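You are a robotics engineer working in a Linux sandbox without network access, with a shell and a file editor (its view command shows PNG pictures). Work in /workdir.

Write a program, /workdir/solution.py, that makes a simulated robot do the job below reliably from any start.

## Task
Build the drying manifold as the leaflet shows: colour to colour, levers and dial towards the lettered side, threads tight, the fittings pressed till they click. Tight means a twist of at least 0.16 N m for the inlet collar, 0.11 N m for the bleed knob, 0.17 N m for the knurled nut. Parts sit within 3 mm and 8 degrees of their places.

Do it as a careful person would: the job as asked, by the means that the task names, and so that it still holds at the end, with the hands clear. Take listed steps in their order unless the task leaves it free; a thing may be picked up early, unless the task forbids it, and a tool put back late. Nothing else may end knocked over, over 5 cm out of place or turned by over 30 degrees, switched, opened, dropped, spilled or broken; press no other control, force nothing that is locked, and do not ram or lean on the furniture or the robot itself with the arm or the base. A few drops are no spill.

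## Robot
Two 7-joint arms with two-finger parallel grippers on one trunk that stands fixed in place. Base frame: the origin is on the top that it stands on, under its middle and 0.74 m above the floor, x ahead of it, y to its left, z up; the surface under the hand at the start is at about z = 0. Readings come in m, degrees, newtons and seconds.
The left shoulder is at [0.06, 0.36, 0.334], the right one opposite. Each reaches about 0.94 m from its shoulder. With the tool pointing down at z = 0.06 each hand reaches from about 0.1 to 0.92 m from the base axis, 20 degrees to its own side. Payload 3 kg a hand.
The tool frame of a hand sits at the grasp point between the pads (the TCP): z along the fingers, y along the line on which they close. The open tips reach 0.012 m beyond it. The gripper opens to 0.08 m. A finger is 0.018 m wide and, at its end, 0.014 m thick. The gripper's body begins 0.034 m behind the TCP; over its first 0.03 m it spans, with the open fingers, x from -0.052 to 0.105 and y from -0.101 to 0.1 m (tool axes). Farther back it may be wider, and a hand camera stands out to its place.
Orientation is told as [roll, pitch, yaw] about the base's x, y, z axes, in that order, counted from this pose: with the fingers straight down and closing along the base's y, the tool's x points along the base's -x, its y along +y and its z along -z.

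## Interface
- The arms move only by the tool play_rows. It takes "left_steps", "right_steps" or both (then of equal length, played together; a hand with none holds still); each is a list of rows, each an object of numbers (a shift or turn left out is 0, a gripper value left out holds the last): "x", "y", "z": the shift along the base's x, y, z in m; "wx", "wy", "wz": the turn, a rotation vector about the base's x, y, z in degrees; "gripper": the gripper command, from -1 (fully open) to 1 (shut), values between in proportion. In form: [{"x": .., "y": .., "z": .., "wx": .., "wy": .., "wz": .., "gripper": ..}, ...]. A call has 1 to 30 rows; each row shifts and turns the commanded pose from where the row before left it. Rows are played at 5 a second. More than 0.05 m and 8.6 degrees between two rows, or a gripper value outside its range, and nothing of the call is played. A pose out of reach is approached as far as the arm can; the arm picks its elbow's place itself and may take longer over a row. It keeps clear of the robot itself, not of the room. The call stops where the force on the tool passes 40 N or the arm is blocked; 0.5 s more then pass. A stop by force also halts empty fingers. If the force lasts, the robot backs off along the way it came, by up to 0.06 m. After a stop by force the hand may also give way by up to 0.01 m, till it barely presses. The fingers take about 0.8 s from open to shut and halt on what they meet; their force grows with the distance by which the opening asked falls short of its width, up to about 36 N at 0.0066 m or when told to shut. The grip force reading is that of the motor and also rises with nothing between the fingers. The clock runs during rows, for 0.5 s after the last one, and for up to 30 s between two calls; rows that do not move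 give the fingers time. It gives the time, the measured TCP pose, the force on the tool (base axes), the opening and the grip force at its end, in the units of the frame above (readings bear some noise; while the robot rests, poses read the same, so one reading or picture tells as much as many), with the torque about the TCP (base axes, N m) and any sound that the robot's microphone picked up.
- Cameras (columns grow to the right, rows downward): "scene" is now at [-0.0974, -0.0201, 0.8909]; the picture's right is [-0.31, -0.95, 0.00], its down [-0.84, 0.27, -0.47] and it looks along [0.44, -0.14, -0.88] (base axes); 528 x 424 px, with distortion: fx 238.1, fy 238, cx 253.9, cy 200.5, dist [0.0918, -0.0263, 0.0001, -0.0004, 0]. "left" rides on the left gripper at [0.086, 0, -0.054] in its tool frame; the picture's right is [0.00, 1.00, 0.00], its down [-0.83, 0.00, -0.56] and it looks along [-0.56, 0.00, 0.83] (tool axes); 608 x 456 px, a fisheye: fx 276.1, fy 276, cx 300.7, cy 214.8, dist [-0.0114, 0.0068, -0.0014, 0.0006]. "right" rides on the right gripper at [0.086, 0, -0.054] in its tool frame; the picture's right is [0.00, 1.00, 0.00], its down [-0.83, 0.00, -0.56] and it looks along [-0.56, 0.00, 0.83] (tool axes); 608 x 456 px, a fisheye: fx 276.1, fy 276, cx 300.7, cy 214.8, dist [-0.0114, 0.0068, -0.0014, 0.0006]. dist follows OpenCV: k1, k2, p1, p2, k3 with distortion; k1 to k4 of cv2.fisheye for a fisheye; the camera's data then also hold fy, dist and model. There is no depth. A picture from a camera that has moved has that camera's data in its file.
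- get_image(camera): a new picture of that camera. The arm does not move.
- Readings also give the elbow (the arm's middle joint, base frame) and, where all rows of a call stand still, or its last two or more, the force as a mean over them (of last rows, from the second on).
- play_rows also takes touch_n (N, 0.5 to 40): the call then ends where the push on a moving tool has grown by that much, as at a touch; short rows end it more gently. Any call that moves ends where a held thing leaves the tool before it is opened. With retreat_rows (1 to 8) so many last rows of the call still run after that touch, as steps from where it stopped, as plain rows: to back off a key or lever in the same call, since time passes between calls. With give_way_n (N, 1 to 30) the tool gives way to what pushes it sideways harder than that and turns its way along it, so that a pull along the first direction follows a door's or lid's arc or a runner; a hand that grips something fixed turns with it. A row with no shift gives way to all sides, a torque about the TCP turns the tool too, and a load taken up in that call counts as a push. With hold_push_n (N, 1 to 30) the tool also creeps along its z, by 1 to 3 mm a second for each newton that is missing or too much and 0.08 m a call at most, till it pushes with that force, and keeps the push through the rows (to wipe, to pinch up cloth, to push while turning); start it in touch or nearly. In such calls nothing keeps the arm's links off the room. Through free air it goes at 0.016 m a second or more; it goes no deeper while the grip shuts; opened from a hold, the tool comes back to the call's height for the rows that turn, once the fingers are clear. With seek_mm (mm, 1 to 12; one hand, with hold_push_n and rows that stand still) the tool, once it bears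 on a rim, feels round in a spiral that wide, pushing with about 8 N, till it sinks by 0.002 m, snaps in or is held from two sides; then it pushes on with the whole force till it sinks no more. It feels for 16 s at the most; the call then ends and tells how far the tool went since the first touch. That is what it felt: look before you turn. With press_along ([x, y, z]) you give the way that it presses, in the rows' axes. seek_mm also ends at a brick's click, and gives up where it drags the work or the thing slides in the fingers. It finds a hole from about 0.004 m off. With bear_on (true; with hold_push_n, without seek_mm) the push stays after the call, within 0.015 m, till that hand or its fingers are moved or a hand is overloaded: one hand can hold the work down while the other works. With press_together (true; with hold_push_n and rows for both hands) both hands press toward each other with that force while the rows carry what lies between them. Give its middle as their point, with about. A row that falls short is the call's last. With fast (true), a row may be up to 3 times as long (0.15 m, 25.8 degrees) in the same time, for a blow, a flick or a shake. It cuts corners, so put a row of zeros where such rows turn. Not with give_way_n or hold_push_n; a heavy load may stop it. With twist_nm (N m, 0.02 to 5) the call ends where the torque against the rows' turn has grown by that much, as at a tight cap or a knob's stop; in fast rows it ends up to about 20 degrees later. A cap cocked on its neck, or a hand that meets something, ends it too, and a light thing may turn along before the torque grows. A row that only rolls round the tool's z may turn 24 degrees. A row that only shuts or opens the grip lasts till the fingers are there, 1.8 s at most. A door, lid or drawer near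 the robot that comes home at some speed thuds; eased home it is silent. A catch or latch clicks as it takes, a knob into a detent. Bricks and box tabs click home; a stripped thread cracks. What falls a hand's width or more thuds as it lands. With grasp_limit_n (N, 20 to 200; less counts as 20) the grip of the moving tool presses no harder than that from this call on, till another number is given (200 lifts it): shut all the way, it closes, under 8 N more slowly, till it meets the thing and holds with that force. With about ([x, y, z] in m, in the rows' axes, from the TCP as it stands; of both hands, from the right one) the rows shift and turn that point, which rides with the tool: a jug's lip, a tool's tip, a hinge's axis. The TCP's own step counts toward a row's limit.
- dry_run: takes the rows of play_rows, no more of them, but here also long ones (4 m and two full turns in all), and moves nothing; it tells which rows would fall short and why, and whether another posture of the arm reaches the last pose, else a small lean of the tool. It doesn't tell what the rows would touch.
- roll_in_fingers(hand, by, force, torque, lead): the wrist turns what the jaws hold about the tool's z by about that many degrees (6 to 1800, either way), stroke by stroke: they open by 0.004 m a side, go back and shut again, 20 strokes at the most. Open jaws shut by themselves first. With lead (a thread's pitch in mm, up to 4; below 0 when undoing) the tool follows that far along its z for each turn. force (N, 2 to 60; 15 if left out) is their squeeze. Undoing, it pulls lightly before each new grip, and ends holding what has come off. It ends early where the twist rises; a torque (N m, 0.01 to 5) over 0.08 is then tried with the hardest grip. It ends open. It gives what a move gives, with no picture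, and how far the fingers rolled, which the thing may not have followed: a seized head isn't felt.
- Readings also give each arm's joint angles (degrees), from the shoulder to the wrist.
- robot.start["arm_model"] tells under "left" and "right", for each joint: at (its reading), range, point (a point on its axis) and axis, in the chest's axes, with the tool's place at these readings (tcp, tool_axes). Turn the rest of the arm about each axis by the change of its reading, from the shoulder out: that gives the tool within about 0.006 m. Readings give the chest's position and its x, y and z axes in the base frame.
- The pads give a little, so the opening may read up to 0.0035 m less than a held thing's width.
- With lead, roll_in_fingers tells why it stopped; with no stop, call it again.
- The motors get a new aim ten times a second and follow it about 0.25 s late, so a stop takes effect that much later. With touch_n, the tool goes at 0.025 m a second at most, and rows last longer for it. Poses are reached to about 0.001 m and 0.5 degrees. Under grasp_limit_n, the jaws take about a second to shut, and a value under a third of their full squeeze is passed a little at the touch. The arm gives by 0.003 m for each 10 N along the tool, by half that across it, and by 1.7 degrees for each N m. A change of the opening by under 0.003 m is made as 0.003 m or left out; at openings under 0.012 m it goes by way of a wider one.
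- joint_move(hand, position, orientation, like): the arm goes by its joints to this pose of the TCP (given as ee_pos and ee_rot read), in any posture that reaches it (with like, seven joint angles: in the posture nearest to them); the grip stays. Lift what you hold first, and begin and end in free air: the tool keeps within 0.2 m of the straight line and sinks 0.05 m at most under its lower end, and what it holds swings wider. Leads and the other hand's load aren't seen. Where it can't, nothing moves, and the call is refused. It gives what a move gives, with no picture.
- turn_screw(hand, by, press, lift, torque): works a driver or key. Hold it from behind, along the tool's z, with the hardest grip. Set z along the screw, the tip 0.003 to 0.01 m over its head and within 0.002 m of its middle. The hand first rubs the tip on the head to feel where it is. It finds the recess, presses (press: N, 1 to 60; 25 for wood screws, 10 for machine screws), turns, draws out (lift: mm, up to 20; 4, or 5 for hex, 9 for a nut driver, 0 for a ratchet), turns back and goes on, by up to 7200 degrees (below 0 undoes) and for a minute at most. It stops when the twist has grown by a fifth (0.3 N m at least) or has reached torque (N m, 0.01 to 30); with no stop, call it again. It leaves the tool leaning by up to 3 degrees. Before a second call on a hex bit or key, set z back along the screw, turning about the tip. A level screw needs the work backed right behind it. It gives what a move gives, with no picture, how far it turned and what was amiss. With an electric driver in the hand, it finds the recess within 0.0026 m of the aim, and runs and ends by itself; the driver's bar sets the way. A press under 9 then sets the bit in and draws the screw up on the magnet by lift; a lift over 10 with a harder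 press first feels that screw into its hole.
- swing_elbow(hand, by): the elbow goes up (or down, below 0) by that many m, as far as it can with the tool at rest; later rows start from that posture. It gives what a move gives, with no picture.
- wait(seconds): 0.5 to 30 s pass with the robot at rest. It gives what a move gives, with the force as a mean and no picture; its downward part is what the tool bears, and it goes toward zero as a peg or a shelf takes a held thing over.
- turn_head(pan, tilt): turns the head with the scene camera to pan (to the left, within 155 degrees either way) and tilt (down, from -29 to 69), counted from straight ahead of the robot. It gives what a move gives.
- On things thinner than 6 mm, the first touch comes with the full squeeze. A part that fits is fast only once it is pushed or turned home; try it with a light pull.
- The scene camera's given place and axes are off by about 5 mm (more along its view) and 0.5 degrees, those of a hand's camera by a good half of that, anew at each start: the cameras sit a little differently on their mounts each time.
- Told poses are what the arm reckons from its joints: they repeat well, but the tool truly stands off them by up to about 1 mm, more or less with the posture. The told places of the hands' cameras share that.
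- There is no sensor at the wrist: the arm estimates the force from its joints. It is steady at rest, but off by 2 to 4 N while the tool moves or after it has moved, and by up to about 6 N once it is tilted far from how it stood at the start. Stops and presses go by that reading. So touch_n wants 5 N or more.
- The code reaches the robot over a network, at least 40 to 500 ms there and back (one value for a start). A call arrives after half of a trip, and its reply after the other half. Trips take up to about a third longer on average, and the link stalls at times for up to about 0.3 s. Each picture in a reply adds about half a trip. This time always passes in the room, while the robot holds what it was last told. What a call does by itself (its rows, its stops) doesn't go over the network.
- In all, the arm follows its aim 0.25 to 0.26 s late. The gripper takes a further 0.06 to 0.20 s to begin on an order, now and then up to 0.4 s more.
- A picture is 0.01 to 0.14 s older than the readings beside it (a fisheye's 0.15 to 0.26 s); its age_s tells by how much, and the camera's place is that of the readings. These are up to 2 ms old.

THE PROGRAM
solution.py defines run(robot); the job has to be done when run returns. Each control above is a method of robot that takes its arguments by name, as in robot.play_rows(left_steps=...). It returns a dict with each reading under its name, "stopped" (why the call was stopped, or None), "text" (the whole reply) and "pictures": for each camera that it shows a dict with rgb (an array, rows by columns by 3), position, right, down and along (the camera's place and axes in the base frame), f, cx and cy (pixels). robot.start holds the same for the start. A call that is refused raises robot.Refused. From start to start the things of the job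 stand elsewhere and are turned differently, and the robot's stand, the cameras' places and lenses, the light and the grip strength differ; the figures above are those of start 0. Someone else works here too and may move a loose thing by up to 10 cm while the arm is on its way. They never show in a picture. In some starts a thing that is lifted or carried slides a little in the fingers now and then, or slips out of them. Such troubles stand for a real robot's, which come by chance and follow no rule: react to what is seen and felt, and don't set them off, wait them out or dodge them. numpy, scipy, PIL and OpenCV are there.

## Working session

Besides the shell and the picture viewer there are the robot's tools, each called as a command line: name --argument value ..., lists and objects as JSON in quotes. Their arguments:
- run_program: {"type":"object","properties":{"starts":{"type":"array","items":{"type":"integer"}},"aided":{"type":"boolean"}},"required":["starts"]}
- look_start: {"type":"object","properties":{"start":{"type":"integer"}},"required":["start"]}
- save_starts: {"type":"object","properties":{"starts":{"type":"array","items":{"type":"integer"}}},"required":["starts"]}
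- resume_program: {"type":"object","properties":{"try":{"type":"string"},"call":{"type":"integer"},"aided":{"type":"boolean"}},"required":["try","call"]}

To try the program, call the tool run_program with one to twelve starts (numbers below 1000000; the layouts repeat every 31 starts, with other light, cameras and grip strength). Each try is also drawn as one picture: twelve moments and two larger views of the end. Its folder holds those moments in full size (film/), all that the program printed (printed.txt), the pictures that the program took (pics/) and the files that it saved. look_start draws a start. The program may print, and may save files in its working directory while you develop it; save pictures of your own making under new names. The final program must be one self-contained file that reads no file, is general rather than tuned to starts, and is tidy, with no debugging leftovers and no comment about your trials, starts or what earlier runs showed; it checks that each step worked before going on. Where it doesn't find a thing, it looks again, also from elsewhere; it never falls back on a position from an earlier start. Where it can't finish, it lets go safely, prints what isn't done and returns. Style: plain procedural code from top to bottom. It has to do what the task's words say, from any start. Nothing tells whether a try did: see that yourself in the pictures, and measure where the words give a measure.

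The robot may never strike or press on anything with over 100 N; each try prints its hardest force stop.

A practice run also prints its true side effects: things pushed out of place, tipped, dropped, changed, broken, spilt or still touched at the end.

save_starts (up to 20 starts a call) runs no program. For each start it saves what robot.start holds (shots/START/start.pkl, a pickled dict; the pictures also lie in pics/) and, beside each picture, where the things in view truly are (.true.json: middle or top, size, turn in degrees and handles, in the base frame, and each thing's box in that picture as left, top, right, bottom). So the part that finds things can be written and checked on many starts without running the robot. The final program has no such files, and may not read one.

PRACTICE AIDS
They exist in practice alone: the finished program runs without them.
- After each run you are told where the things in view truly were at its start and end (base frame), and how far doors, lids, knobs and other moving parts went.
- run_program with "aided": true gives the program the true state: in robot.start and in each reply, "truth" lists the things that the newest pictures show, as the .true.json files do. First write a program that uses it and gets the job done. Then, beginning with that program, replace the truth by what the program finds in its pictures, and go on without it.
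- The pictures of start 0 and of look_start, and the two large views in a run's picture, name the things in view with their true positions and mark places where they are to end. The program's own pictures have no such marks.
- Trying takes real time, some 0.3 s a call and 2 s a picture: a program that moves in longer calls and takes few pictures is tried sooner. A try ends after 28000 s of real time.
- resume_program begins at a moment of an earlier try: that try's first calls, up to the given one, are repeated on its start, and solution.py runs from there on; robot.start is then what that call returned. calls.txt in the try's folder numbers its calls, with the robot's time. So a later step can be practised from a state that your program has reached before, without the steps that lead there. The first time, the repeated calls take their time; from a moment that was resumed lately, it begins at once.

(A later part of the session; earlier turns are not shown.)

run_program --starts '[244,230,229,217,218,219,220,221,222,224]' --aided false

```text
start 244: the program ran to its end; ended at 3072 s after 1717 calls; force stops 0; side effects: none; picture: runs/038_start244/film.png
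truly, at the start (base frame, m): manifold block middle [0.405, -0.18, 0.04], turned -90.0 degrees; pleated filter middle [0.478, 0.025, 0.03], turned -90.0 degrees; hanging eye middle [0.2, -0.452, 0.037], turned -133.0 degrees; inlet collar middle [0.473, 0.105, 0.034], turned -90.0 degrees; knurled nut middle [0.142, -0.267, 0.01], turned 35.0 degrees; knurled nut middle [0.233, -0.273, 0.019], turned -173.0 degrees; bleed knob middle [0.439, -0.477, 0.022], turned -92.0 degrees; pressure gauge middle [0.483, -0.409, 0.018], turned -18.0 degrees; blanking stopper middle [0.292, 0.108, 0.019], turned -144.0 degrees; blanking stopper middle [0.425, 0.053, 0.019], turned 170.0 degrees; red valve middle [0.229, 0.086, 0.017], turned 85.0 degrees; blue valve middle [0.389, 0.11, 0.036], turned -90.0 degrees; yellow valve middle [0.265, -0.04, 0.017], turned -170.0 degrees; green valve middle [0.54, 0.088, 0.014], turned 71.0 degrees; red hose tail middle [0.446, -0.367, 0.017], turned 166.0 degrees; blue hose tail middle [0.338, -0.37, 0.035], turned -90.0 degrees
truly, at the end (base frame, m): manifold block middle [0.404, -0.178, 0.04], turned -91.0 degrees; hanging eye middle [0.432, -0.169, 0.077], turned -90.0 degrees; inlet collar middle [0.433, -0.066, 0.074], turned -77.0 degrees; knurled nut middle [0.431, -0.212, 0.064], turned -27.0 degrees; knurled nut middle [0.432, -0.128, 0.064], turned 84.0 degrees; bleed knob middle [0.43, -0.304, 0.05], turned -9.0 degrees; pressure gauge middle [0.431, -0.256, 0.069], turned -91.0 degrees; blanking stopper middle [0.366, -0.153, 0.05], turned -117.0 degrees; blanking stopper middle [0.365, -0.249, 0.05], turned -79.0 degrees; red valve middle [0.363, -0.057, 0.06], turned -90.0 degrees; blue valve middle [0.362, -0.105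, 0.06], turned -91.0 degrees; yellow valve middle [0.361, -0.201, 0.06], turned -91.0 degrees; green valve middle [0.361, -0.297, 0.06], turned -91.0 degrees; red hose tail middle [0.366, -0.057, 0.094], turned 101.0 degrees; blue hose tail middle [0.366, -0.105, 0.094], turned -78.0 degrees; yellow hose tail middle [0.365, -0.201, 0.094], turned -80.0 degrees
filter: it is no longer there
gauge: it has not clicked
The manifold is built.

start 230: the program ran to its end; ended at 3236 s after 1685 calls; force stops 0; side effects: none; picture: runs/038_start230/film.png
truly, at the start (base frame, m): manifold block middle [0.405, -0.28, 0.04], turned -90.0 degrees; pleated filter middle [0.57, -0.005, 0.021], turned 4.0 degrees; hanging eye middle [0.258, -0.28, 0.037], turned -90.0 degrees; inlet collar middle [0.473, 0.005, 0.034], turned -90.0 degrees; knurled nut middle [0.202, -0.497, 0.019], turned -175.0 degrees; knurled nut middle [0.251, -0.405, 0.019], turned -75.0 degrees; bleed knob middle [0.338, -0.574, 0.026], turned -90.0 degrees; pressure gauge middle [0.393, -0.522, 0.045], turned -90.0 degrees; blanking stopper middle [0.296, -0.039, 0.019], turned -55.0 degrees; blanking stopper middle [0.494, -0.058, 0.019], turned 176.0 degrees; red valve middle [0.268, -0.09, 0.017], turned 69.0 degrees; blue valve middle [0.389, 0.01, 0.036], turned -90.0 degrees; yellow valve middle [0.221, 0.006, 0.017], turned 105.0 degrees; green valve middle [0.542, 0.028, 0.008], turned -1.0 degrees; red hose tail middle [0.428, -0.493, 0.017], turned -169.0 degrees; blue hose tail middle [0.439, -0.572, 0.017], turned -89.0 degrees
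truly, at the end (base frame, m): manifold block middle [0.404, -0.279, 0.04], turned -90.0 degrees; hanging eye middle [0.432, -0.271, 0.077], turned -90.0 degrees; inlet collar middle [0.431, -0.167, 0.074], turned -91.0 degrees; knurled nut middle [0.432, -0.313, 0.064], turned 169.0 degrees; knurled nut middle [0.431, -0.229, 0.064], turned -162.0 degrees; bleed knob middle [0.433, -0.405, 0.05], turned -95.0 degrees; pressure gauge middle [0.432, -0.357, 0.069], turned -89.0 degrees; blanking stopper middle [0.366, -0.351, 0.05], turned -81.0 degrees; blanking stopper middle [0.366, -0.255, 0.05], turned -55.0 degrees; blue valve middle [0.362, -0.207, 0.06], turned -88.0 degrees; yellow valve middle [0.362, -0.303, 0.06], turned -90.0 degrees; green valve middle [0.362, -0.399, 0.06], turned -92.0 degrees; red hose tail middle [0.364, -0.159, 0.094], turned -98.0 degrees; blue hose tail middle [0.366, -0.207, 0.094], turned -76.0 degrees; yellow hose tail middle [0.367, -0.303, 0.094], turned -76.0 degrees; green hose tail middle [0.366, -0.399, 0.094], turned -77.0 degrees
eye: it left the fingers
nut: out of reach
stopper: stopped on the way
The manifold is built.

start 229: the program ran to its end; ended at 2794 s after 1649 calls; force stops 0; side effects: none; picture: runs/038_start229/film.png
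truly, at the start (base frame, m): manifold block middle [0.405, -0.18, 0.04], turned -90.0 degrees; pleated filter middle [0.478, 0.025, 0.03], turned -90.0 degrees; hanging eye middle [0.274, -0.137, 0.037], turned 131.0 degrees; inlet collar middle [0.604, 0.102, 0.025], turned -176.0 degrees; knurled nut middle [0.248, -0.023, 0.019], turned 18.0 degrees; knurled nut middle [0.243, -0.327, 0.019], turned 82.0 degrees; bleed knob middle [0.338, -0.474, 0.026], turned -90.0 degrees; pressure gauge middle [0.47, -0.467, 0.018], turned 128.0 degrees; blanking stopper middle [0.221, 0.05, 0.019], turned -117.0 degrees; blanking stopper middle [0.393, 0.058, 0.026], turned -90.0 degrees; red valve middle [0.296, 0.026, 0.017], turned -26.0 degrees; blue valve middle [0.389, 0.11, 0.036], turned -90.0 degrees; yellow valve middle [0.221, 0.092, 0.017], turned -122.0 degrees; green valve middle [0.389, 0.006, 0.036], turned -90.0 degrees; red hose tail middle [0.425, -0.482, 0.017], turned 164.0 degrees; blue hose tail middle [0.502, -0.255, 0.017], turned 137.0 degrees
truly, at the end (base frame, m): manifold block middle [0.405, -0.177, 0.04], turned -90.0 degrees; hanging eye middle [0.434, -0.169, 0.077], turned 90.0 degrees; inlet collar middle [0.433, -0.065, 0.074], turned -127.0 degrees; knurled nut middle [0.433, -0.127, 0.064], turned -103.0 degrees; knurled nut middle [0.433, -0.211, 0.064], turned -36.0 degrees; bleed knob middle [0.433, -0.303, 0.05], turned -143.0 degrees; pressure gauge middle [0.433, -0.255, 0.069], turned -90.0 degrees; blanking stopper middle [0.367, -0.153, 0.05], turned 99.0 degrees; blanking stopper middle [0.367, -0.249, 0.05], turned -57.0 degrees; red valve middle [0.363, -0.057, 0.06], turned -87.0 degrees; blue valve middle [0.363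, -0.105, 0.06], turned -88.0 degrees; yellow valve middle [0.363, -0.201, 0.06], turned -90.0 degrees; green valve middle [0.363, -0.298, 0.06], turned -86.0 degrees; red hose tail middle [0.367, -0.057, 0.094], turned 145.0 degrees; blue hose tail middle [0.367, -0.105, 0.094], turned -105.0 degrees; yellow hose tail middle [0.367, -0.202, 0.094], turned -79.0 degrees
gauge: stopped on the way
yellow valve: the hands cannot meet
The manifold is built.

start 217: the program ran to its end; ended at 3478 s after 1948 calls; force stops 0; side effects: none; picture: runs/038_start217/film.png
truly, at the start (base frame, m): manifold block middle [0.405, -0.18, 0.04], turned -90.0 degrees; pleated filter middle [0.548, 0.116, 0.021], turned -157.0 degrees; hanging eye middle [0.263, -0.113, 0.037], turned -69.0 degrees; inlet collar middle [0.473, 0.105, 0.034], turned -90.0 degrees; knurled nut middle [0.173, -0.135, 0.013], turned -90.0 degrees; knurled nut middle [0.221, -0.283, 0.019], turned 31.0 degrees; bleed knob middle [0.338, -0.474, 0.026], turned -90.0 degrees; pressure gauge middle [0.435, -0.488, 0.018], turned 25.0 degrees; blanking stopper middle [0.29, 0.033, 0.019], turned -121.0 degrees; blanking stopper middle [0.446, 0.006, 0.019], turned 9.0 degrees; red valve middle [0.254, 0.128, 0.017], turned 49.0 degrees; blue valve middle [0.389, 0.11, 0.036], turned -90.0 degrees; yellow valve middle [0.285, -0.021, 0.017], turned -15.0 degrees; green valve middle [0.544, 0.075, 0.012], turned 155.0 degrees; red hose tail middle [0.467, -0.366, 0.017], turned 93.0 degrees; blue hose tail middle [0.499, -0.214, 0.017], turned 173.0 degrees
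truly, at the end (base frame, m): manifold block middle [0.404, -0.18, 0.04], turned -90.0 degrees; hanging eye middle [0.432, -0.171, 0.077], turned -90.0 degrees; inlet collar middle [0.432, -0.068, 0.074], turned -92.0 degrees; knurled nut middle [0.432, -0.214, 0.064], turned 134.0 degrees; knurled nut middle [0.432, -0.13, 0.064], turned 110.0 degrees; bleed knob middle [0.432, -0.306, 0.05], turned -95.0 degrees; pressure gauge middle [0.432, -0.258, 0.069], turned -90.0 degrees; blanking stopper middle [0.366, -0.252, 0.05], turned 129.0 degrees; blanking stopper middle [0.366, -0.156, 0.05], turned -9.0 degrees; red valve middle [0.362, -0.06, 0.06], turned -88.0 degrees; blue valve middle [0.362, -0.107, 0.06], turned -92.0 degrees; yellow valve middle [0.362, -0.203, 0.06], turned -90.0 degrees; green valve middle [0.362, -0.299, 0.06], turned -90.0 degrees; red hose tail middle [0.367, -0.06, 0.094], turned -102.0 degrees; blue hose tail middle [0.366, -0.107, 0.094], turned -103.0 degrees; yellow hose tail middle [0.367, -0.203, 0.094], turned -102.0 degrees
nut: the hands cannot meet
nut: it is no longer there
nut: the hands cannot meet
The manifold is built.

start 218: the program ran to its end; ended at 2427 s after 1339 calls; force stops 1, the hardest at 40 N; side effects: mf tail red is still touched; picture: runs/038_start218/film.png
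truly, at the start (base frame, m): manifold block middle [0.405, 0.02, 0.04], turned -90.0 degrees; pleated filter middle [0.478, 0.225, 0.03], turned -90.0 degrees; hanging eye middle [0.26, -0.054, 0.037], turned 177.0 degrees; inlet collar middle [0.55, 0.305, 0.03], turned -94.0 degrees; knurled nut middle [0.192, -0.196, 0.019], turned -31.0 degrees; knurled nut middle [0.139, -0.099, 0.01], turned 159.0 degrees; bleed knob middle [0.496, -0.226, 0.022], turned 118.0 degrees; pressure gauge middle [0.42, -0.274, 0.042], turned -170.0 degrees; blanking stopper middle [0.295, 0.212, 0.019], turned -126.0 degrees; blanking stopper middle [0.436, 0.206, 0.019], turned -82.0 degrees; red valve middle [0.308, 0.013, 0.017], turned 24.0 degrees; blue valve middle [0.389, 0.31, 0.036], turned -90.0 degrees; yellow valve middle [0.268, 0.12, 0.017], turned 109.0 degrees; green valve middle [0.501, 0.043, 0.017], turned -109.0 degrees; red hose tail middle [0.44, -0.181, 0.017], turned 167.0 degrees; blue hose tail middle [0.338, -0.308, 0.009], turned 178.0 degrees
truly, at the end (base frame, m): manifold block middle [0.404, 0.021, 0.04], turned -90.0 degrees; hanging eye middle [0.433, 0.03, 0.077], turned 90.0 degrees; inlet collar middle [0.433, 0.133, 0.074], turned -70.0 degrees; knurled nut middle [0.431, -0.013, 0.064], turned -78.0 degrees; knurled nut middle [0.432, 0.071, 0.066], turned 126.0 degrees; bleed knob middle [0.431, -0.105, 0.05], turned 126.0 degrees; pressure gauge middle [0.431, -0.057, 0.069], turned -91.0 degrees; blanking stopper middle [0.365, -0.051, 0.05], turned -118.0 degrees; blanking stopper middle [0.366, 0.045, 0.05], turned 101.0 degrees; red valve middle [0.363, 0.141, 0.06], turned -91.0 degrees; blue valve middle [0.362, 0.094, 0.06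], turned -89.0 degrees; yellow valve middle [0.361, -0.003, 0.06], turned -90.0 degrees; green valve middle [0.361, -0.098, 0.06], turned -94.0 degrees; red hose tail middle [0.337, -0.685, 0.315], turned 66.0 degrees; blue hose tail middle [0.338, -0.308, 0.009], turned 178.0 degrees; yellow hose tail middle [0.226, 0.065, 0.018], turned -60.0 degrees
red tail: the hands cannot meet
red tail: out of reach
red tail: out of reach
red tail: out of reach
red tail: out of reach
red tail: out of reach
red tail: out of reach
letting go: out of reach
letting go: out of reach
letting go: out of reach
letting go: out of reach
letting go: out of reach
letting go: out of reach
letting go: out of reach
Not done: red tail, blue tail, yellow tail, green tail

start 219: the program ran to its end; ended at 3002 s after 1626 calls; force stops 0; side effects: none; picture: runs/038_start219/film.png
truly, at the start (base frame, m): manifold block middle [0.405, -0.18, 0.04], turned -90.0 degrees; pleated filter middle [0.477, 0.013, 0.03], turned -128.0 degrees; hanging eye middle [0.258, -0.18, 0.037], turned -90.0 degrees; inlet collar middle [0.473, 0.105, 0.034], turned -90.0 degrees; knurled nut middle [0.213, -0.139, 0.019], turned 103.0 degrees; knurled nut middle [0.115, -0.171, 0.01], turned -141.0 degrees; bleed knob middle [0.497, -0.431, 0.022], turned 111.0 degrees; pressure gauge middle [0.44, -0.42, 0.018], turned 41.0 degrees; blanking stopper middle [0.299, -0.079, 0.019], turned -59.0 degrees; blanking stopper middle [0.56, 0.05, 0.014], turned -9.0 degrees; red valve middle [0.313, -0.196, 0.017], turned 52.0 degrees; blue valve middle [0.597, 0.121, 0.008], turned -144.0 degrees; yellow valve middle [0.226, 0.081, 0.017], turned -156.0 degrees; green valve middle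 [0.389, 0.006, 0.036], turned -90.0 degrees; red hose tail middle [0.426, -0.491, 0.017], turned -171.0 degrees; blue hose tail middle [0.504, -0.327, 0.017], turned 130.0 degrees
truly, at the end (base frame, m): manifold block middle [0.405, -0.179, 0.04], turned -90.0 degrees; hanging eye middle [0.433, -0.171, 0.077], turned -90.0 degrees; inlet collar middle [0.433, -0.067, 0.074], turned -107.0 degrees; knurled nut middle [0.433, -0.129, 0.064], turned -13.0 degrees; knurled nut middle [0.433, -0.213, 0.064], turned 110.0 degrees; bleed knob middle [0.432, -0.305, 0.05], turned 123.0 degrees; pressure gauge middle [0.433, -0.257, 0.069], turned -91.0 degrees; blanking stopper middle [0.367, -0.155, 0.05], turned -104.0 degrees; blanking stopper middle [0.367, -0.251, 0.05], turned 97.0 degrees; red valve middle [0.363, -0.059, 0.06], turned -89.0 degrees; blue valve middle [0.363, -0.107, 0.06], turned -89.0 degrees; yellow valve middle [0.363, -0.203, 0.06], turned -92.0 degrees; green valve middle [0.362, -0.299, 0.06], turned -87.0 degrees; red hose tail middle [0.367, -0.059, 0.094], turned -81.0 degrees; blue hose tail middle [0.367, -0.108, 0.094], turned -74.0 degrees; yellow hose tail middle [0.366, -0.204, 0.094], turned -99.0 degrees
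stopper: it left the fingers
The manifold is built.

start 220: the program ran to its end; ended at 2737 s after 1602 calls; force stops 0; side effects: none; picture: runs/038_start220/film.png
truly, at the start (base frame, m): manifold block middle [0.405, -0.18, 0.04], turned -90.0 degrees; pleated filter middle [0.45, 0.03, 0.03], turned 149.0 degrees; hanging eye middle [0.267, -0.129, 0.037], turned 55.0 degrees; inlet collar middle [0.473, 0.105, 0.034], turned -90.0 degrees; knurled nut middle [0.235, -0.221, 0.019], turned -174.0 degrees; knurled nut middle [0.195, -0.136, 0.019], turned -118.0 degrees; bleed knob middle [0.338, -0.474, 0.026], turned -90.0 degrees; pressure gauge middle [0.493, -0.407, 0.018], turned 36.0 degrees; blanking stopper middle [0.237, 0.122, 0.019], turned 151.0 degrees; blanking stopper middle [0.557, 0.062, 0.01], turned 72.0 degrees; red valve middle [0.295, 0.015, 0.017], turned -39.0 degrees; blue valve middle [0.389, 0.11, 0.036], turned -90.0 degrees; yellow valve middle [0.313, -0.233, 0.017], turned -89.0 degrees; green valve middle [0.389, 0.006, 0.036], turned -90.0 degrees; red hose tail middle [0.393, -0.474, 0.035], turned -90.0 degrees; blue hose tail middle [0.468, -0.352, 0.018], turned 160.0 degrees
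truly, at the end (base frame, m): manifold block middle [0.404, -0.179, 0.04], turned -90.0 degrees; hanging eye middle [0.432, -0.17, 0.077], turned 90.0 degrees; inlet collar middle [0.432, -0.067, 0.074], turned -80.0 degrees; knurled nut middle [0.432, -0.129, 0.064], turned 114.0 degrees; knurled nut middle [0.432, -0.213, 0.064], turned 144.0 degrees; bleed knob middle [0.432, -0.305, 0.05], turned -83.0 degrees; pressure gauge middle [0.432, -0.257, 0.069], turned -90.0 degrees; blanking stopper middle [0.366, -0.251, 0.05], turned -80.0 degrees; blanking stopper middle [0.366, -0.155, 0.05], turned -56.0 degrees; red valve middle [0.362, -0.059, 0.06], turned -89.0 degrees; blue valve middle [0.362, -0.107, 0.06], turned -87.0 degrees; yellow valve middle [0.362, -0.203, 0.06], turned -91.0 degrees; green valve middle [0.362, -0.299, 0.06], turned -92.0 degrees; red hose tail middle [0.366, -0.059, 0.094], turned -89.0 degrees; blue hose tail middle [0.366, -0.105, 0.094], turned 125.0 degrees; yellow hose tail middle [0.366, -0.203, 0.094], turned -124.0 degrees
The manifold is built.

start 221: the program ran to its end; ended at 3051 s after 1764 calls; force stops 1, the hardest at 40 N; side effects: none; picture: runs/038_start221/film.png
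truly, at the start (base frame, m): manifold block middle [0.405, -0.18, 0.04], turned -90.0 degrees; pleated filter middle [0.441, 0.01, 0.03], turned -104.0 degrees; hanging eye middle [0.258, -0.18, 0.037], turned -90.0 degrees; inlet collar middle [0.569, 0.105, 0.025], turned -115.0 degrees; knurled nut middle [0.174, -0.113, 0.013], turned -102.0 degrees; knurled nut middle [0.189, -0.241, 0.019], turned 150.0 degrees; bleed knob middle [0.338, -0.474, 0.026], turned -90.0 degrees; pressure gauge middle [0.393, -0.422, 0.045], turned -90.0 degrees; blanking stopper middle [0.24, 0.088, 0.019], turned -123.0 degrees; blanking stopper middle [0.425, 0.097, 0.019], turned -88.0 degrees; red valve middle [0.312, -0.1, 0.017], turned 20.0 degrees; blue valve middle [0.495, -0.056, 0.017], turned 151.0 degrees; yellow valve middle [0.282, -0.019, 0.017], turned 14.0 degrees; green valve middle [0.497, 0.018, 0.017], turned 69.0 degrees; red hose tail middle [0.502, -0.246, 0.018], turned 115.0 degrees; blue hose tail middle [0.463, -0.466, 0.018], turned -27.0 degrees
truly, at the end (base frame, m): manifold block middle [0.405, -0.178, 0.04], turned -90.0 degrees; hanging eye middle [0.434, -0.171, 0.077], turned 90.0 degrees; inlet collar middle [0.434, -0.066, 0.074], turned -75.0 degrees; knurled nut middle [0.434, -0.128, 0.064], turned -8.0 degrees; knurled nut middle [0.433, -0.212, 0.064], turned 27.0 degrees; bleed knob middle [0.433, -0.304, 0.05], turned -80.0 degrees; pressure gauge middle [0.433, -0.256, 0.069], turned -90.0 degrees; blanking stopper middle [0.368, -0.154, 0.05], turned 92.0 degrees; blanking stopper middle [0.367, -0.25, 0.05], turned -17.0 degrees; red valve middle [0.364, -0.058, 0.06], turned -90.0 degrees; blue valve middle [0.364,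 -0.106, 0.06], turned -89.0 degrees; yellow valve middle [0.363, -0.202, 0.06], turned -91.0 degrees; green valve middle [0.363, -0.298, 0.06], turned -88.0 degrees; red hose tail middle [0.368, -0.058, 0.094], turned -98.0 degrees; blue hose tail middle [0.368, -0.106, 0.094], turned -57.0 degrees; yellow hose tail middle [0.367, -0.201, 0.094], turned -124.0 degrees
nut: it is no longer there
The manifold is built.

start 222: the program ran to its end; ended at 4040 s after 2235 calls; force stops 2, the hardest at 40 N; side effects: none; picture: runs/038_start222/film.png
truly, at the start (base frame, m): manifold block middle [0.405, -0.18, 0.04], turned -90.0 degrees; pleated filter middle [0.453, 0.024, 0.03], turned 139.0 degrees; hanging eye middle [0.258, -0.18, 0.037], turned -90.0 degrees; inlet collar middle [0.473, 0.105, 0.034], turned -90.0 degrees; knurled nut middle [0.156, -0.094, 0.01], turned -105.0 degrees; knurled nut middle [0.212, -0.223, 0.019], turned 143.0 degrees; bleed knob middle [0.338, -0.474, 0.026], turned -90.0 degrees; pressure gauge middle [0.49, -0.45, 0.018], turned 104.0 degrees; blanking stopper middle [0.308, -0.051, 0.019], turned 31.0 degrees; blanking stopper middle [0.503, -0.171, 0.019], turned 99.0 degrees; red valve middle [0.314, -0.242, 0.017], turned -97.0 degrees; blue valve middle [0.58, 0.089, 0.008], turned -166.0 degrees; yellow valve middle [0.256, 0.076, 0.017], turned -157.0 degrees; green valve middle [0.389, 0.006, 0.036], turned -90.0 degrees; red hose tail middle [0.502, -0.225, 0.017], turned 143.0 degrees; blue hose tail middle [0.509, -0.358, 0.017], turned 92.0 degrees
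truly, at the end (base frame, m): manifold block middle [0.402, -0.18, 0.04], turned -91.0 degrees; hanging eye middle [0.43, -0.172, 0.077], turned -91.0 degrees; inlet collar middle [0.433, -0.068, 0.074], turned -58.0 degrees; knurled nut middle [0.43, -0.214, 0.064], turned -99.0 degrees; knurled nut middle [0.431, -0.13, 0.064], turned -43.0 degrees; bleed knob middle [0.428, -0.306, 0.05], turned -82.0 degrees; pressure gauge middle [0.429, -0.258, 0.069], turned -91.0 degrees; blanking stopper middle [0.363, -0.251, 0.05], turned 79.0 degrees; blanking stopper middle [0.365, -0.155, 0.05], turned -147.0 degrees; red valve middle [0.363, -0.059, 0.06], turned -90.0 degrees; blue valve middle [0.362, -0.107, 0.06], turned -91.0 degrees; yellow valve middle [0.36, -0.203, 0.06], turned -92.0 degrees; green valve middle [0.358, -0.299, 0.06], turned -89.0 degrees; red hose tail middle [0.367, -0.059, 0.094], turned -81.0 degrees; blue hose tail middle [0.366, -0.107, 0.094], turned -57.0 degrees; yellow hose tail middle [0.364, -0.203, 0.094], turned -101.0 degrees
blue valve: no hand can get at it
blue valve: no hand can get at it
blue valve: no hand can get at it
blue valve: no hand can get at it
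blue valve: no hand can get at it
blue valve: no hand can get at it
blue valve: no hand can get at it
yellow tail: no hand can get at it
yellow tail: no hand can get at it
yellow tail: no hand can get at it
yellow tail: no hand can get at it
yellow tail: no hand can get at it
yellow tail: no hand can get at it
yellow tail: no hand can get at it
collar: the fingers met something
blue valve: the fingers met something
blue tail: the fingers met something
yellow tail: no hand can get at it
yellow tail: no hand can get at it
yellow tail: no hand can get at it
yellow tail: no hand can get at it
The manifold is built.

start 224: the program ran to its end; ended at 2801 s after 1653 calls; force stops 2, the hardest at 40 N; side effects: none; picture: runs/038_start224/film.png
truly, at the start (base frame, m): manifold block middle [0.405, -0.18, 0.04], turned -90.0 degrees; pleated filter middle [0.444, 0.032, 0.03], turned -98.0 degrees; hanging eye middle [0.272, -0.244, 0.037], turned 178.0 degrees; inlet collar middle [0.473, 0.105, 0.034], turned -90.0 degrees; knurled nut middle [0.204, -0.133, 0.019], turned 70.0 degrees; knurled nut middle [0.246, -0.188, 0.019], turned 134.0 degrees; bleed knob middle [0.469, -0.398, 0.022], turned 80.0 degrees; pressure gauge middle [0.433, -0.419, 0.018], turned -175.0 degrees; blanking stopper middle [0.232, 0.116, 0.019], turned -77.0 degrees; blanking stopper middle [0.506, -0.044, 0.019], turned 11.0 degrees; red valve middle [0.294, 0.087, 0.018], turned -42.0 degrees; blue valve middle [0.389, 0.11, 0.036], turned -90.0 degrees; yellow valve middle [0.281, -0.012, 0.017], turned 149.0 degrees; green valve middle [0.603, 0.072, 0.008], turned -173.0 degrees; red hose tail middle [0.447, -0.489, 0.018], turned -112.0 degrees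; blue hose tail middle [0.338, -0.37, 0.035], turned -90.0 degrees
truly, at the end (base frame, m): manifold block middle [0.401, -0.186, 0.04], turned -92.0 degrees; hanging eye middle [0.43, -0.179, 0.077], turned 88.0 degrees; inlet collar middle [0.432, -0.075, 0.074], turned -90.0 degrees; knurled nut middle [0.431, -0.137, 0.064], turned -46.0 degrees; knurled nut middle [0.428, -0.221, 0.064], turned 18.0 degrees; bleed knob middle [0.425, -0.313, 0.05], turned -96.0 degrees; pressure gauge middle [0.427, -0.265, 0.069], turned -92.0 degrees; blanking stopper middle [0.364, -0.161, 0.05], turned -139.0 degrees; blanking stopper middle [0.361, -0.257, 0.05], turned -107.0 degrees; red valve middle [0.363, -0.065, 0.06], turned -90.0 degrees; blue valve middle [0.361, -0.113, 0.06], turned -92.0 degrees; yellow valve middle [0.358, -0.209, 0.06], turned -92.0 degrees; green valve middle [0.355, -0.305, 0.06], turned -91.0 degrees; red hose tail middle [0.367, -0.065, 0.094], turned 103.0 degrees; blue hose tail middle [0.365, -0.114, 0.094], turned -18.0 degrees; yellow hose tail middle [0.362, -0.209, 0.094], turned -81.0 degrees
knob: it did not go in
gauge: it left the fingers
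blue tail: out of reach
The manifold is built.
```

```bash
cd /workdir && ls runs/038_start218 runs/038_start218/film | head -50; ls runs/038_start218/pics | wc -l; tail -60 runs/038_start218/calls.txt | cut -c1-260
```

```text
runs/038_start218:
calls.txt
film
film.png
pics
printed.txt
solution.py

runs/038_start218/film:
00_0s.png
01_45s.png
02_134s.png
03_219s.png
04_349s.png
05_540s.png
06_875s.png
07_1077s.png
08_1328s.png
09_1640s.png
10_2024s.png
11_2427s.png
250
1279 2265.4 s play_rows
1280 2265.9 s dry_run
1281 2266.4 s dry_run
1282 2267.0 s dry_run
1283 2267.1 s dry_run
1284 2267.2 s dry_run
1285 2267.4 s dry_run
1286 2274.6 s play_rows
1287 2278.5 s play_rows
1288 2282.8 s play_rows
1289 2282.9 s get_image
1290 2284.6 s play_rows
1291 2287.0 s play_rows
1292 2288.2 s play_rows
1293 2289.5 s play_rows
1294 2289.6 s dry_run
1295 2290.8 s play_rows
1296 2296.8 s play_rows
1297 2297.0 s dry_run
1298 2298.8 s play_rows
1299 2305.0 s dry_run
1300 2308.0 s play_rows
1301 2309.2 s swing_elbow
1302 2315.7 s joint_move
1303 2317.2 s play_rows
1304 2317.3 s dry_run
1305 2319.1 s play_rows
1306 2326.4 s play_rows
1307 2326.6 s dry_run
1308 2328.4 s play_rows
1309 2336.9 s play_rows
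1310 2337.1 s dry_run
1311 2338.9 s play_rows
1312 2347.8 s play_rows
1313 2347.9 s dry_run
1314 2349.7 s play_rows
1315 2357.6 s play_rows
1316 2357.8 s dry_run
1317 2359.6 s play_rows
1318 2367.3 s play_rows
1319 2367.4 s dry_run
1320 2369.2 s play_rows
1321 2377.2 s play_rows
1322 2377.3 s dry_run
1323 2379.2 s play_rows
1324 2387.9 s play_rows
1325 2388.0 s dry_run
1326 2389.8 s play_rows
1327 2397.9 s play_rows
1328 2398.0 s dry_run
1329 2399.8 s play_rows
1330 2406.3 s play_rows
1331 2406.5 s dry_run
1332 2408.3 s play_rows
1333 2416.0 s play_rows
1334 2416.1 s dry_run
1335 2417.9 s play_rows
1336 2425.3 s play_rows
1337 2425.4 s dry_run
1338 2427.2 s play_rows
```

View /workdir/runs/038_start218/film.png

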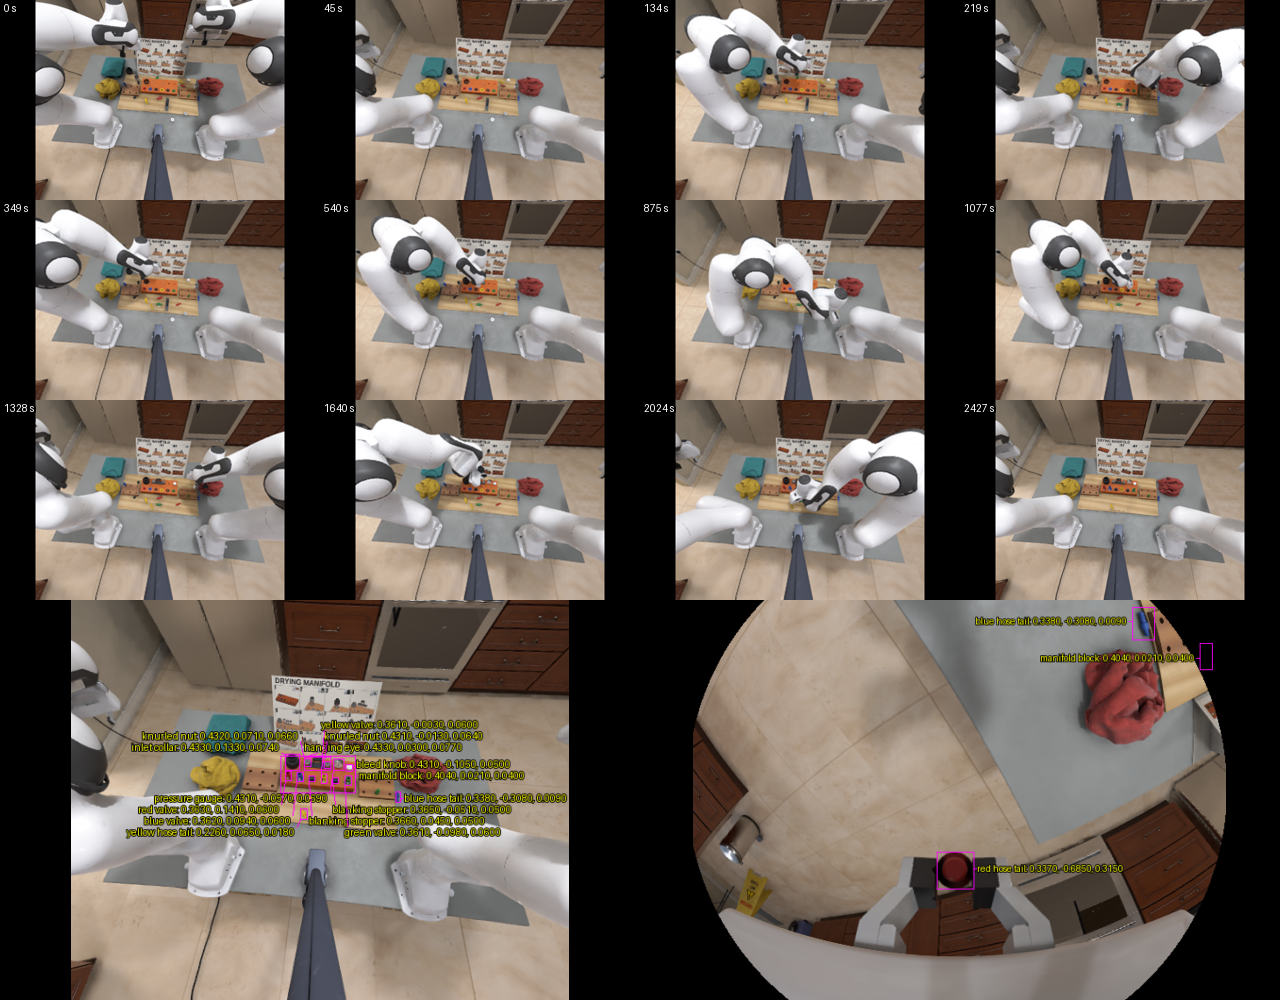

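```bash
cd /workdir && cat dev/parts/50_motion.py
```

```text
# ---------------------------------------------------------------- moving

CRUISE = 0.135
PARKING = {'left': ([0.33, 0.68, 0.33], 30), 'right': ([0.33, -0.68, 0.33], -30)}
PARKED = np.array([-20.0, -25, -28, 142, -13, 61, -9])


class Setback(Exception):
    """A step didn't work."""


def require(condition, trouble):
    if not condition:
        raise Setback(trouble)


def command(name, **arguments):
    state['reading'] = getattr(state['robot'], name)(**arguments)
    heard = str(state['reading'].get('heard'))
    if 'snap' in heard or 'pop' in heard:
        state['clicked'] = heard.rfind('snap') > heard.rfind('pop')
    return state['reading']


def width(hand):
    return state['reading'][hand + '_width']


def row_of(step, twist):
    return {key: float(value) for key, value in zip(('x', 'y', 'z', 'wx', 'wy', 'wz'), np.r_[step, twist])}


def rows_along(start, path, stride=0.048):
    rows = []
    for pose in path:
        step, twist = gap(start, pose)
        count = int(max(length(step) / stride, length(twist) / 8.4)) + 1
        rows += [row_of(step / count, twist / count) for _ in range(count)]
        start = pose
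    return rows


def gripper(opening):
    return {'gripper': 1 - opening / 0.04}


def still(count):
    return [{'x': 0.0} for _ in range(count)]


def play(hand, rows, **options):
    for first in range(0, len(rows), 30):
        reply = command('play_rows', **{hand + '_steps': rows[first:first + 30]}, **options)
        if reply['stopped']:
            break
    return reply


def move(hand, path, opening=None, **options):
    """Goes through the poses of path and tells whether the tool arrived."""
    rows = rows_along(tool(hand), path) + still(2)
    if opening is not None:
        rows[0].update(gripper(opening))
    play(hand, rows, **options)
    distance, angle = apart(tool(hand), path[-1])
    return distance < 4 * MM and angle < 3


def feel(hand, goal, force=6):
    """Goes to goal unless something is in the way; a first stop may be noise, so it tries once more."""
    return move(hand, [goal], touch_n=force) or move(hand, [goal], touch_n=force)


def creep(hand, goal, force):
    """Goes slowly towards goal till it touches something."""
    play(hand, rows_along(tool(hand), [goal], 2 * MM), touch_n=force)


def jaws(hand, opening):
    play(hand, [gripper(opening)] + still(1))


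def backed(pose, by):
    return pose @ shift(-UP * by)


def held_by(hand):
    return next((part for part in world['parts'] if part['hand'] == hand), None)


def lift_needed(shape, pose):
    """How far a shape that rides on the tool has to be raised from this pose to pass over everything."""
    lift = max(0, CRUISE - apply(pose, corners_of(shape))[:, 2].min())
    while 'board' in world and clearance(placed(shape, raised(pose, lift)), placed(LEAFLET, world['board'])) < 0.015:
        lift += 0.02
    return lift


def crossing(hand, start, goal, long_way):
    """Poses that lead from start to goal round the arm's own foot, rolling the short or the long way."""
    swing = angle_between(start[:3, 2], goal[:3, 2])
    axis = cross(start[:3, 2], goal[:3, 2]) + 1e-9 * AHEAD
    rest = inverse(turn(axis, swing) @ start) @ goal
    roll = heading(rest[:3, 0])
    roll -= 360 * np.sign(roll) * long_way
    foot = arms[hand]['points'][0][:2]
    count = int(max(apart(start, goal)[0] / 0.095, np.hypot(swing, roll) / 24.5)) + 1
    path = []
    for part in np.linspace(0, 1, count + 1):
        pose = turn(axis, swing * part) @ start @ turn(UP, roll * part)
        pose[:3, 3] = start[:3, 3] + part * (goal[:3, 3] - start[:3, 3])
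        pose[:2, 3] = foot + unit(pose[:2, 3] - foot) * max(0.31 * (0 < part < 1), length(pose[:2, 3] - foot))
        path.append(pose)
    return path


def allowed(hand, path):
    """Whether the robot itself finds a path in reach."""
    rows = [row_of(*gap(a, b)) for a, b in zip([tool(hand)] + path, path)]
    return 'every row is in reach' in state['robot'].dry_run(**{hand + '_steps': rows[:30]})


def parked(hand):
    return abs(joints(hand) - PARKED).max() < 40 and length(tool(hand)[:3, 3] - PARKING[hand][0]) < 0.01


def route(hand, goal, onward=(), now=False, tight=False):
    """A path up, over everything and down to goal from which the arm can go on through more poses; or None.

    Close to the arm's own foot the tool comes and goes along its own axis. For a path that isn't to be
    taken now, the robot is asked only while the other hand is parked, as that hand would make way."""
    part = held_by(hand)
    shape = hand_shape(0.08) + (placed(SHAPES[part['kind']], part['hold']) if part else [])
    start, end = (backed(pose, 0.1 * (outreach(hand, pose[:3, 3]) < close)) for pose, close in ((tool(hand), 0.32), (goal, 0.22)))
    for long_way in (False, True):
        path = crossing(hand, start, end, long_way)
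        lifts = np.array([lift_needed(shape, pose) for pose in path])
        levels = lifts + [pose[2, 3] for pose in path]
        levels = np.minimum(np.maximum.accumulate(levels), np.maximum.accumulate(levels[::-1])[::-1])
        path = [raised(pose, level - pose[2, 3]) for pose, level in zip(path, levels)] + [goal]
        whole = path + list(onward)
        if follow(hand, whole, joints(hand), tight or now) and (not (now or parked(OTHER[hand])) or allowed(hand, whole)):
            return path
    return None


def travel(hand, goal, opening=None, onward=()):
    """Takes the tool over everything to goal, feeling its way down at the end."""
    path = route(hand, goal, onward, now=True)
    if not path:
        park(hand)
        path = route(hand, goal, onward, now=True)
    require(path, 'out of reach')
    if goal[2, 3] > CRUISE + 0.04:
        require(move(hand, path, opening), 'stopped on the way')
    else:
        require(move(hand, path[:-1], opening) and feel(hand, goal), 'stopped on the way')


def hoist(hand):
    """Raises the tool well over everything; where a joint's end or the robot's body hinders that, it sidesteps or turns."""
    for _ in range(15):
        pose = tool(hand)
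        aside = unit(np.r_[0.4, arms[hand]['points'][0][1], 0] - pose[:3, 3] * (1, 1, 0))
        righted = spun(pose, turn(cross(pose[:3, 2], -UP), min(angle_between(pose[:3, 2], -UP), 15)))
        goals = [raised(pose, 0.33 - pose[2, 3])] + [
            shift(aside * by + UP * up) @ each @ turn(UP, roll)
            for by, up in ((0, 0.04), (0.04, 0.04), (0.04, 0.01)) for each in (pose, righted) for roll in (0, 20, -20)]
        goal = next((goal for goal in goals if pose[2, 3] < 0.3 and allowed(hand, [goal])), None)
        if goal is None:
            return
        move(hand, [goal])


def park(hand):
    """Takes a hand out to its own side, and untwists the arm if need be."""
    spot, yaw = PARKING[hand]
    path = not parked(hand) and route(hand, tool_down(spot, yaw), now=True)
    if path:
        move(hand, path)
    for by in (0.3, -0.1, 0.3):
        if not parked(hand):
            hoist(hand)
            try:
                command('joint_move', hand=hand, position=spot, orientation=[0, 0, yaw], like=PARKED.tolist())
            except state['robot'].Refused:
                command('swing_elbow', hand=hand, by=by)
    require(length(tool(hand)[:3, 3] - spot) < 0.05, 'the arm finds no way to its side')
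```

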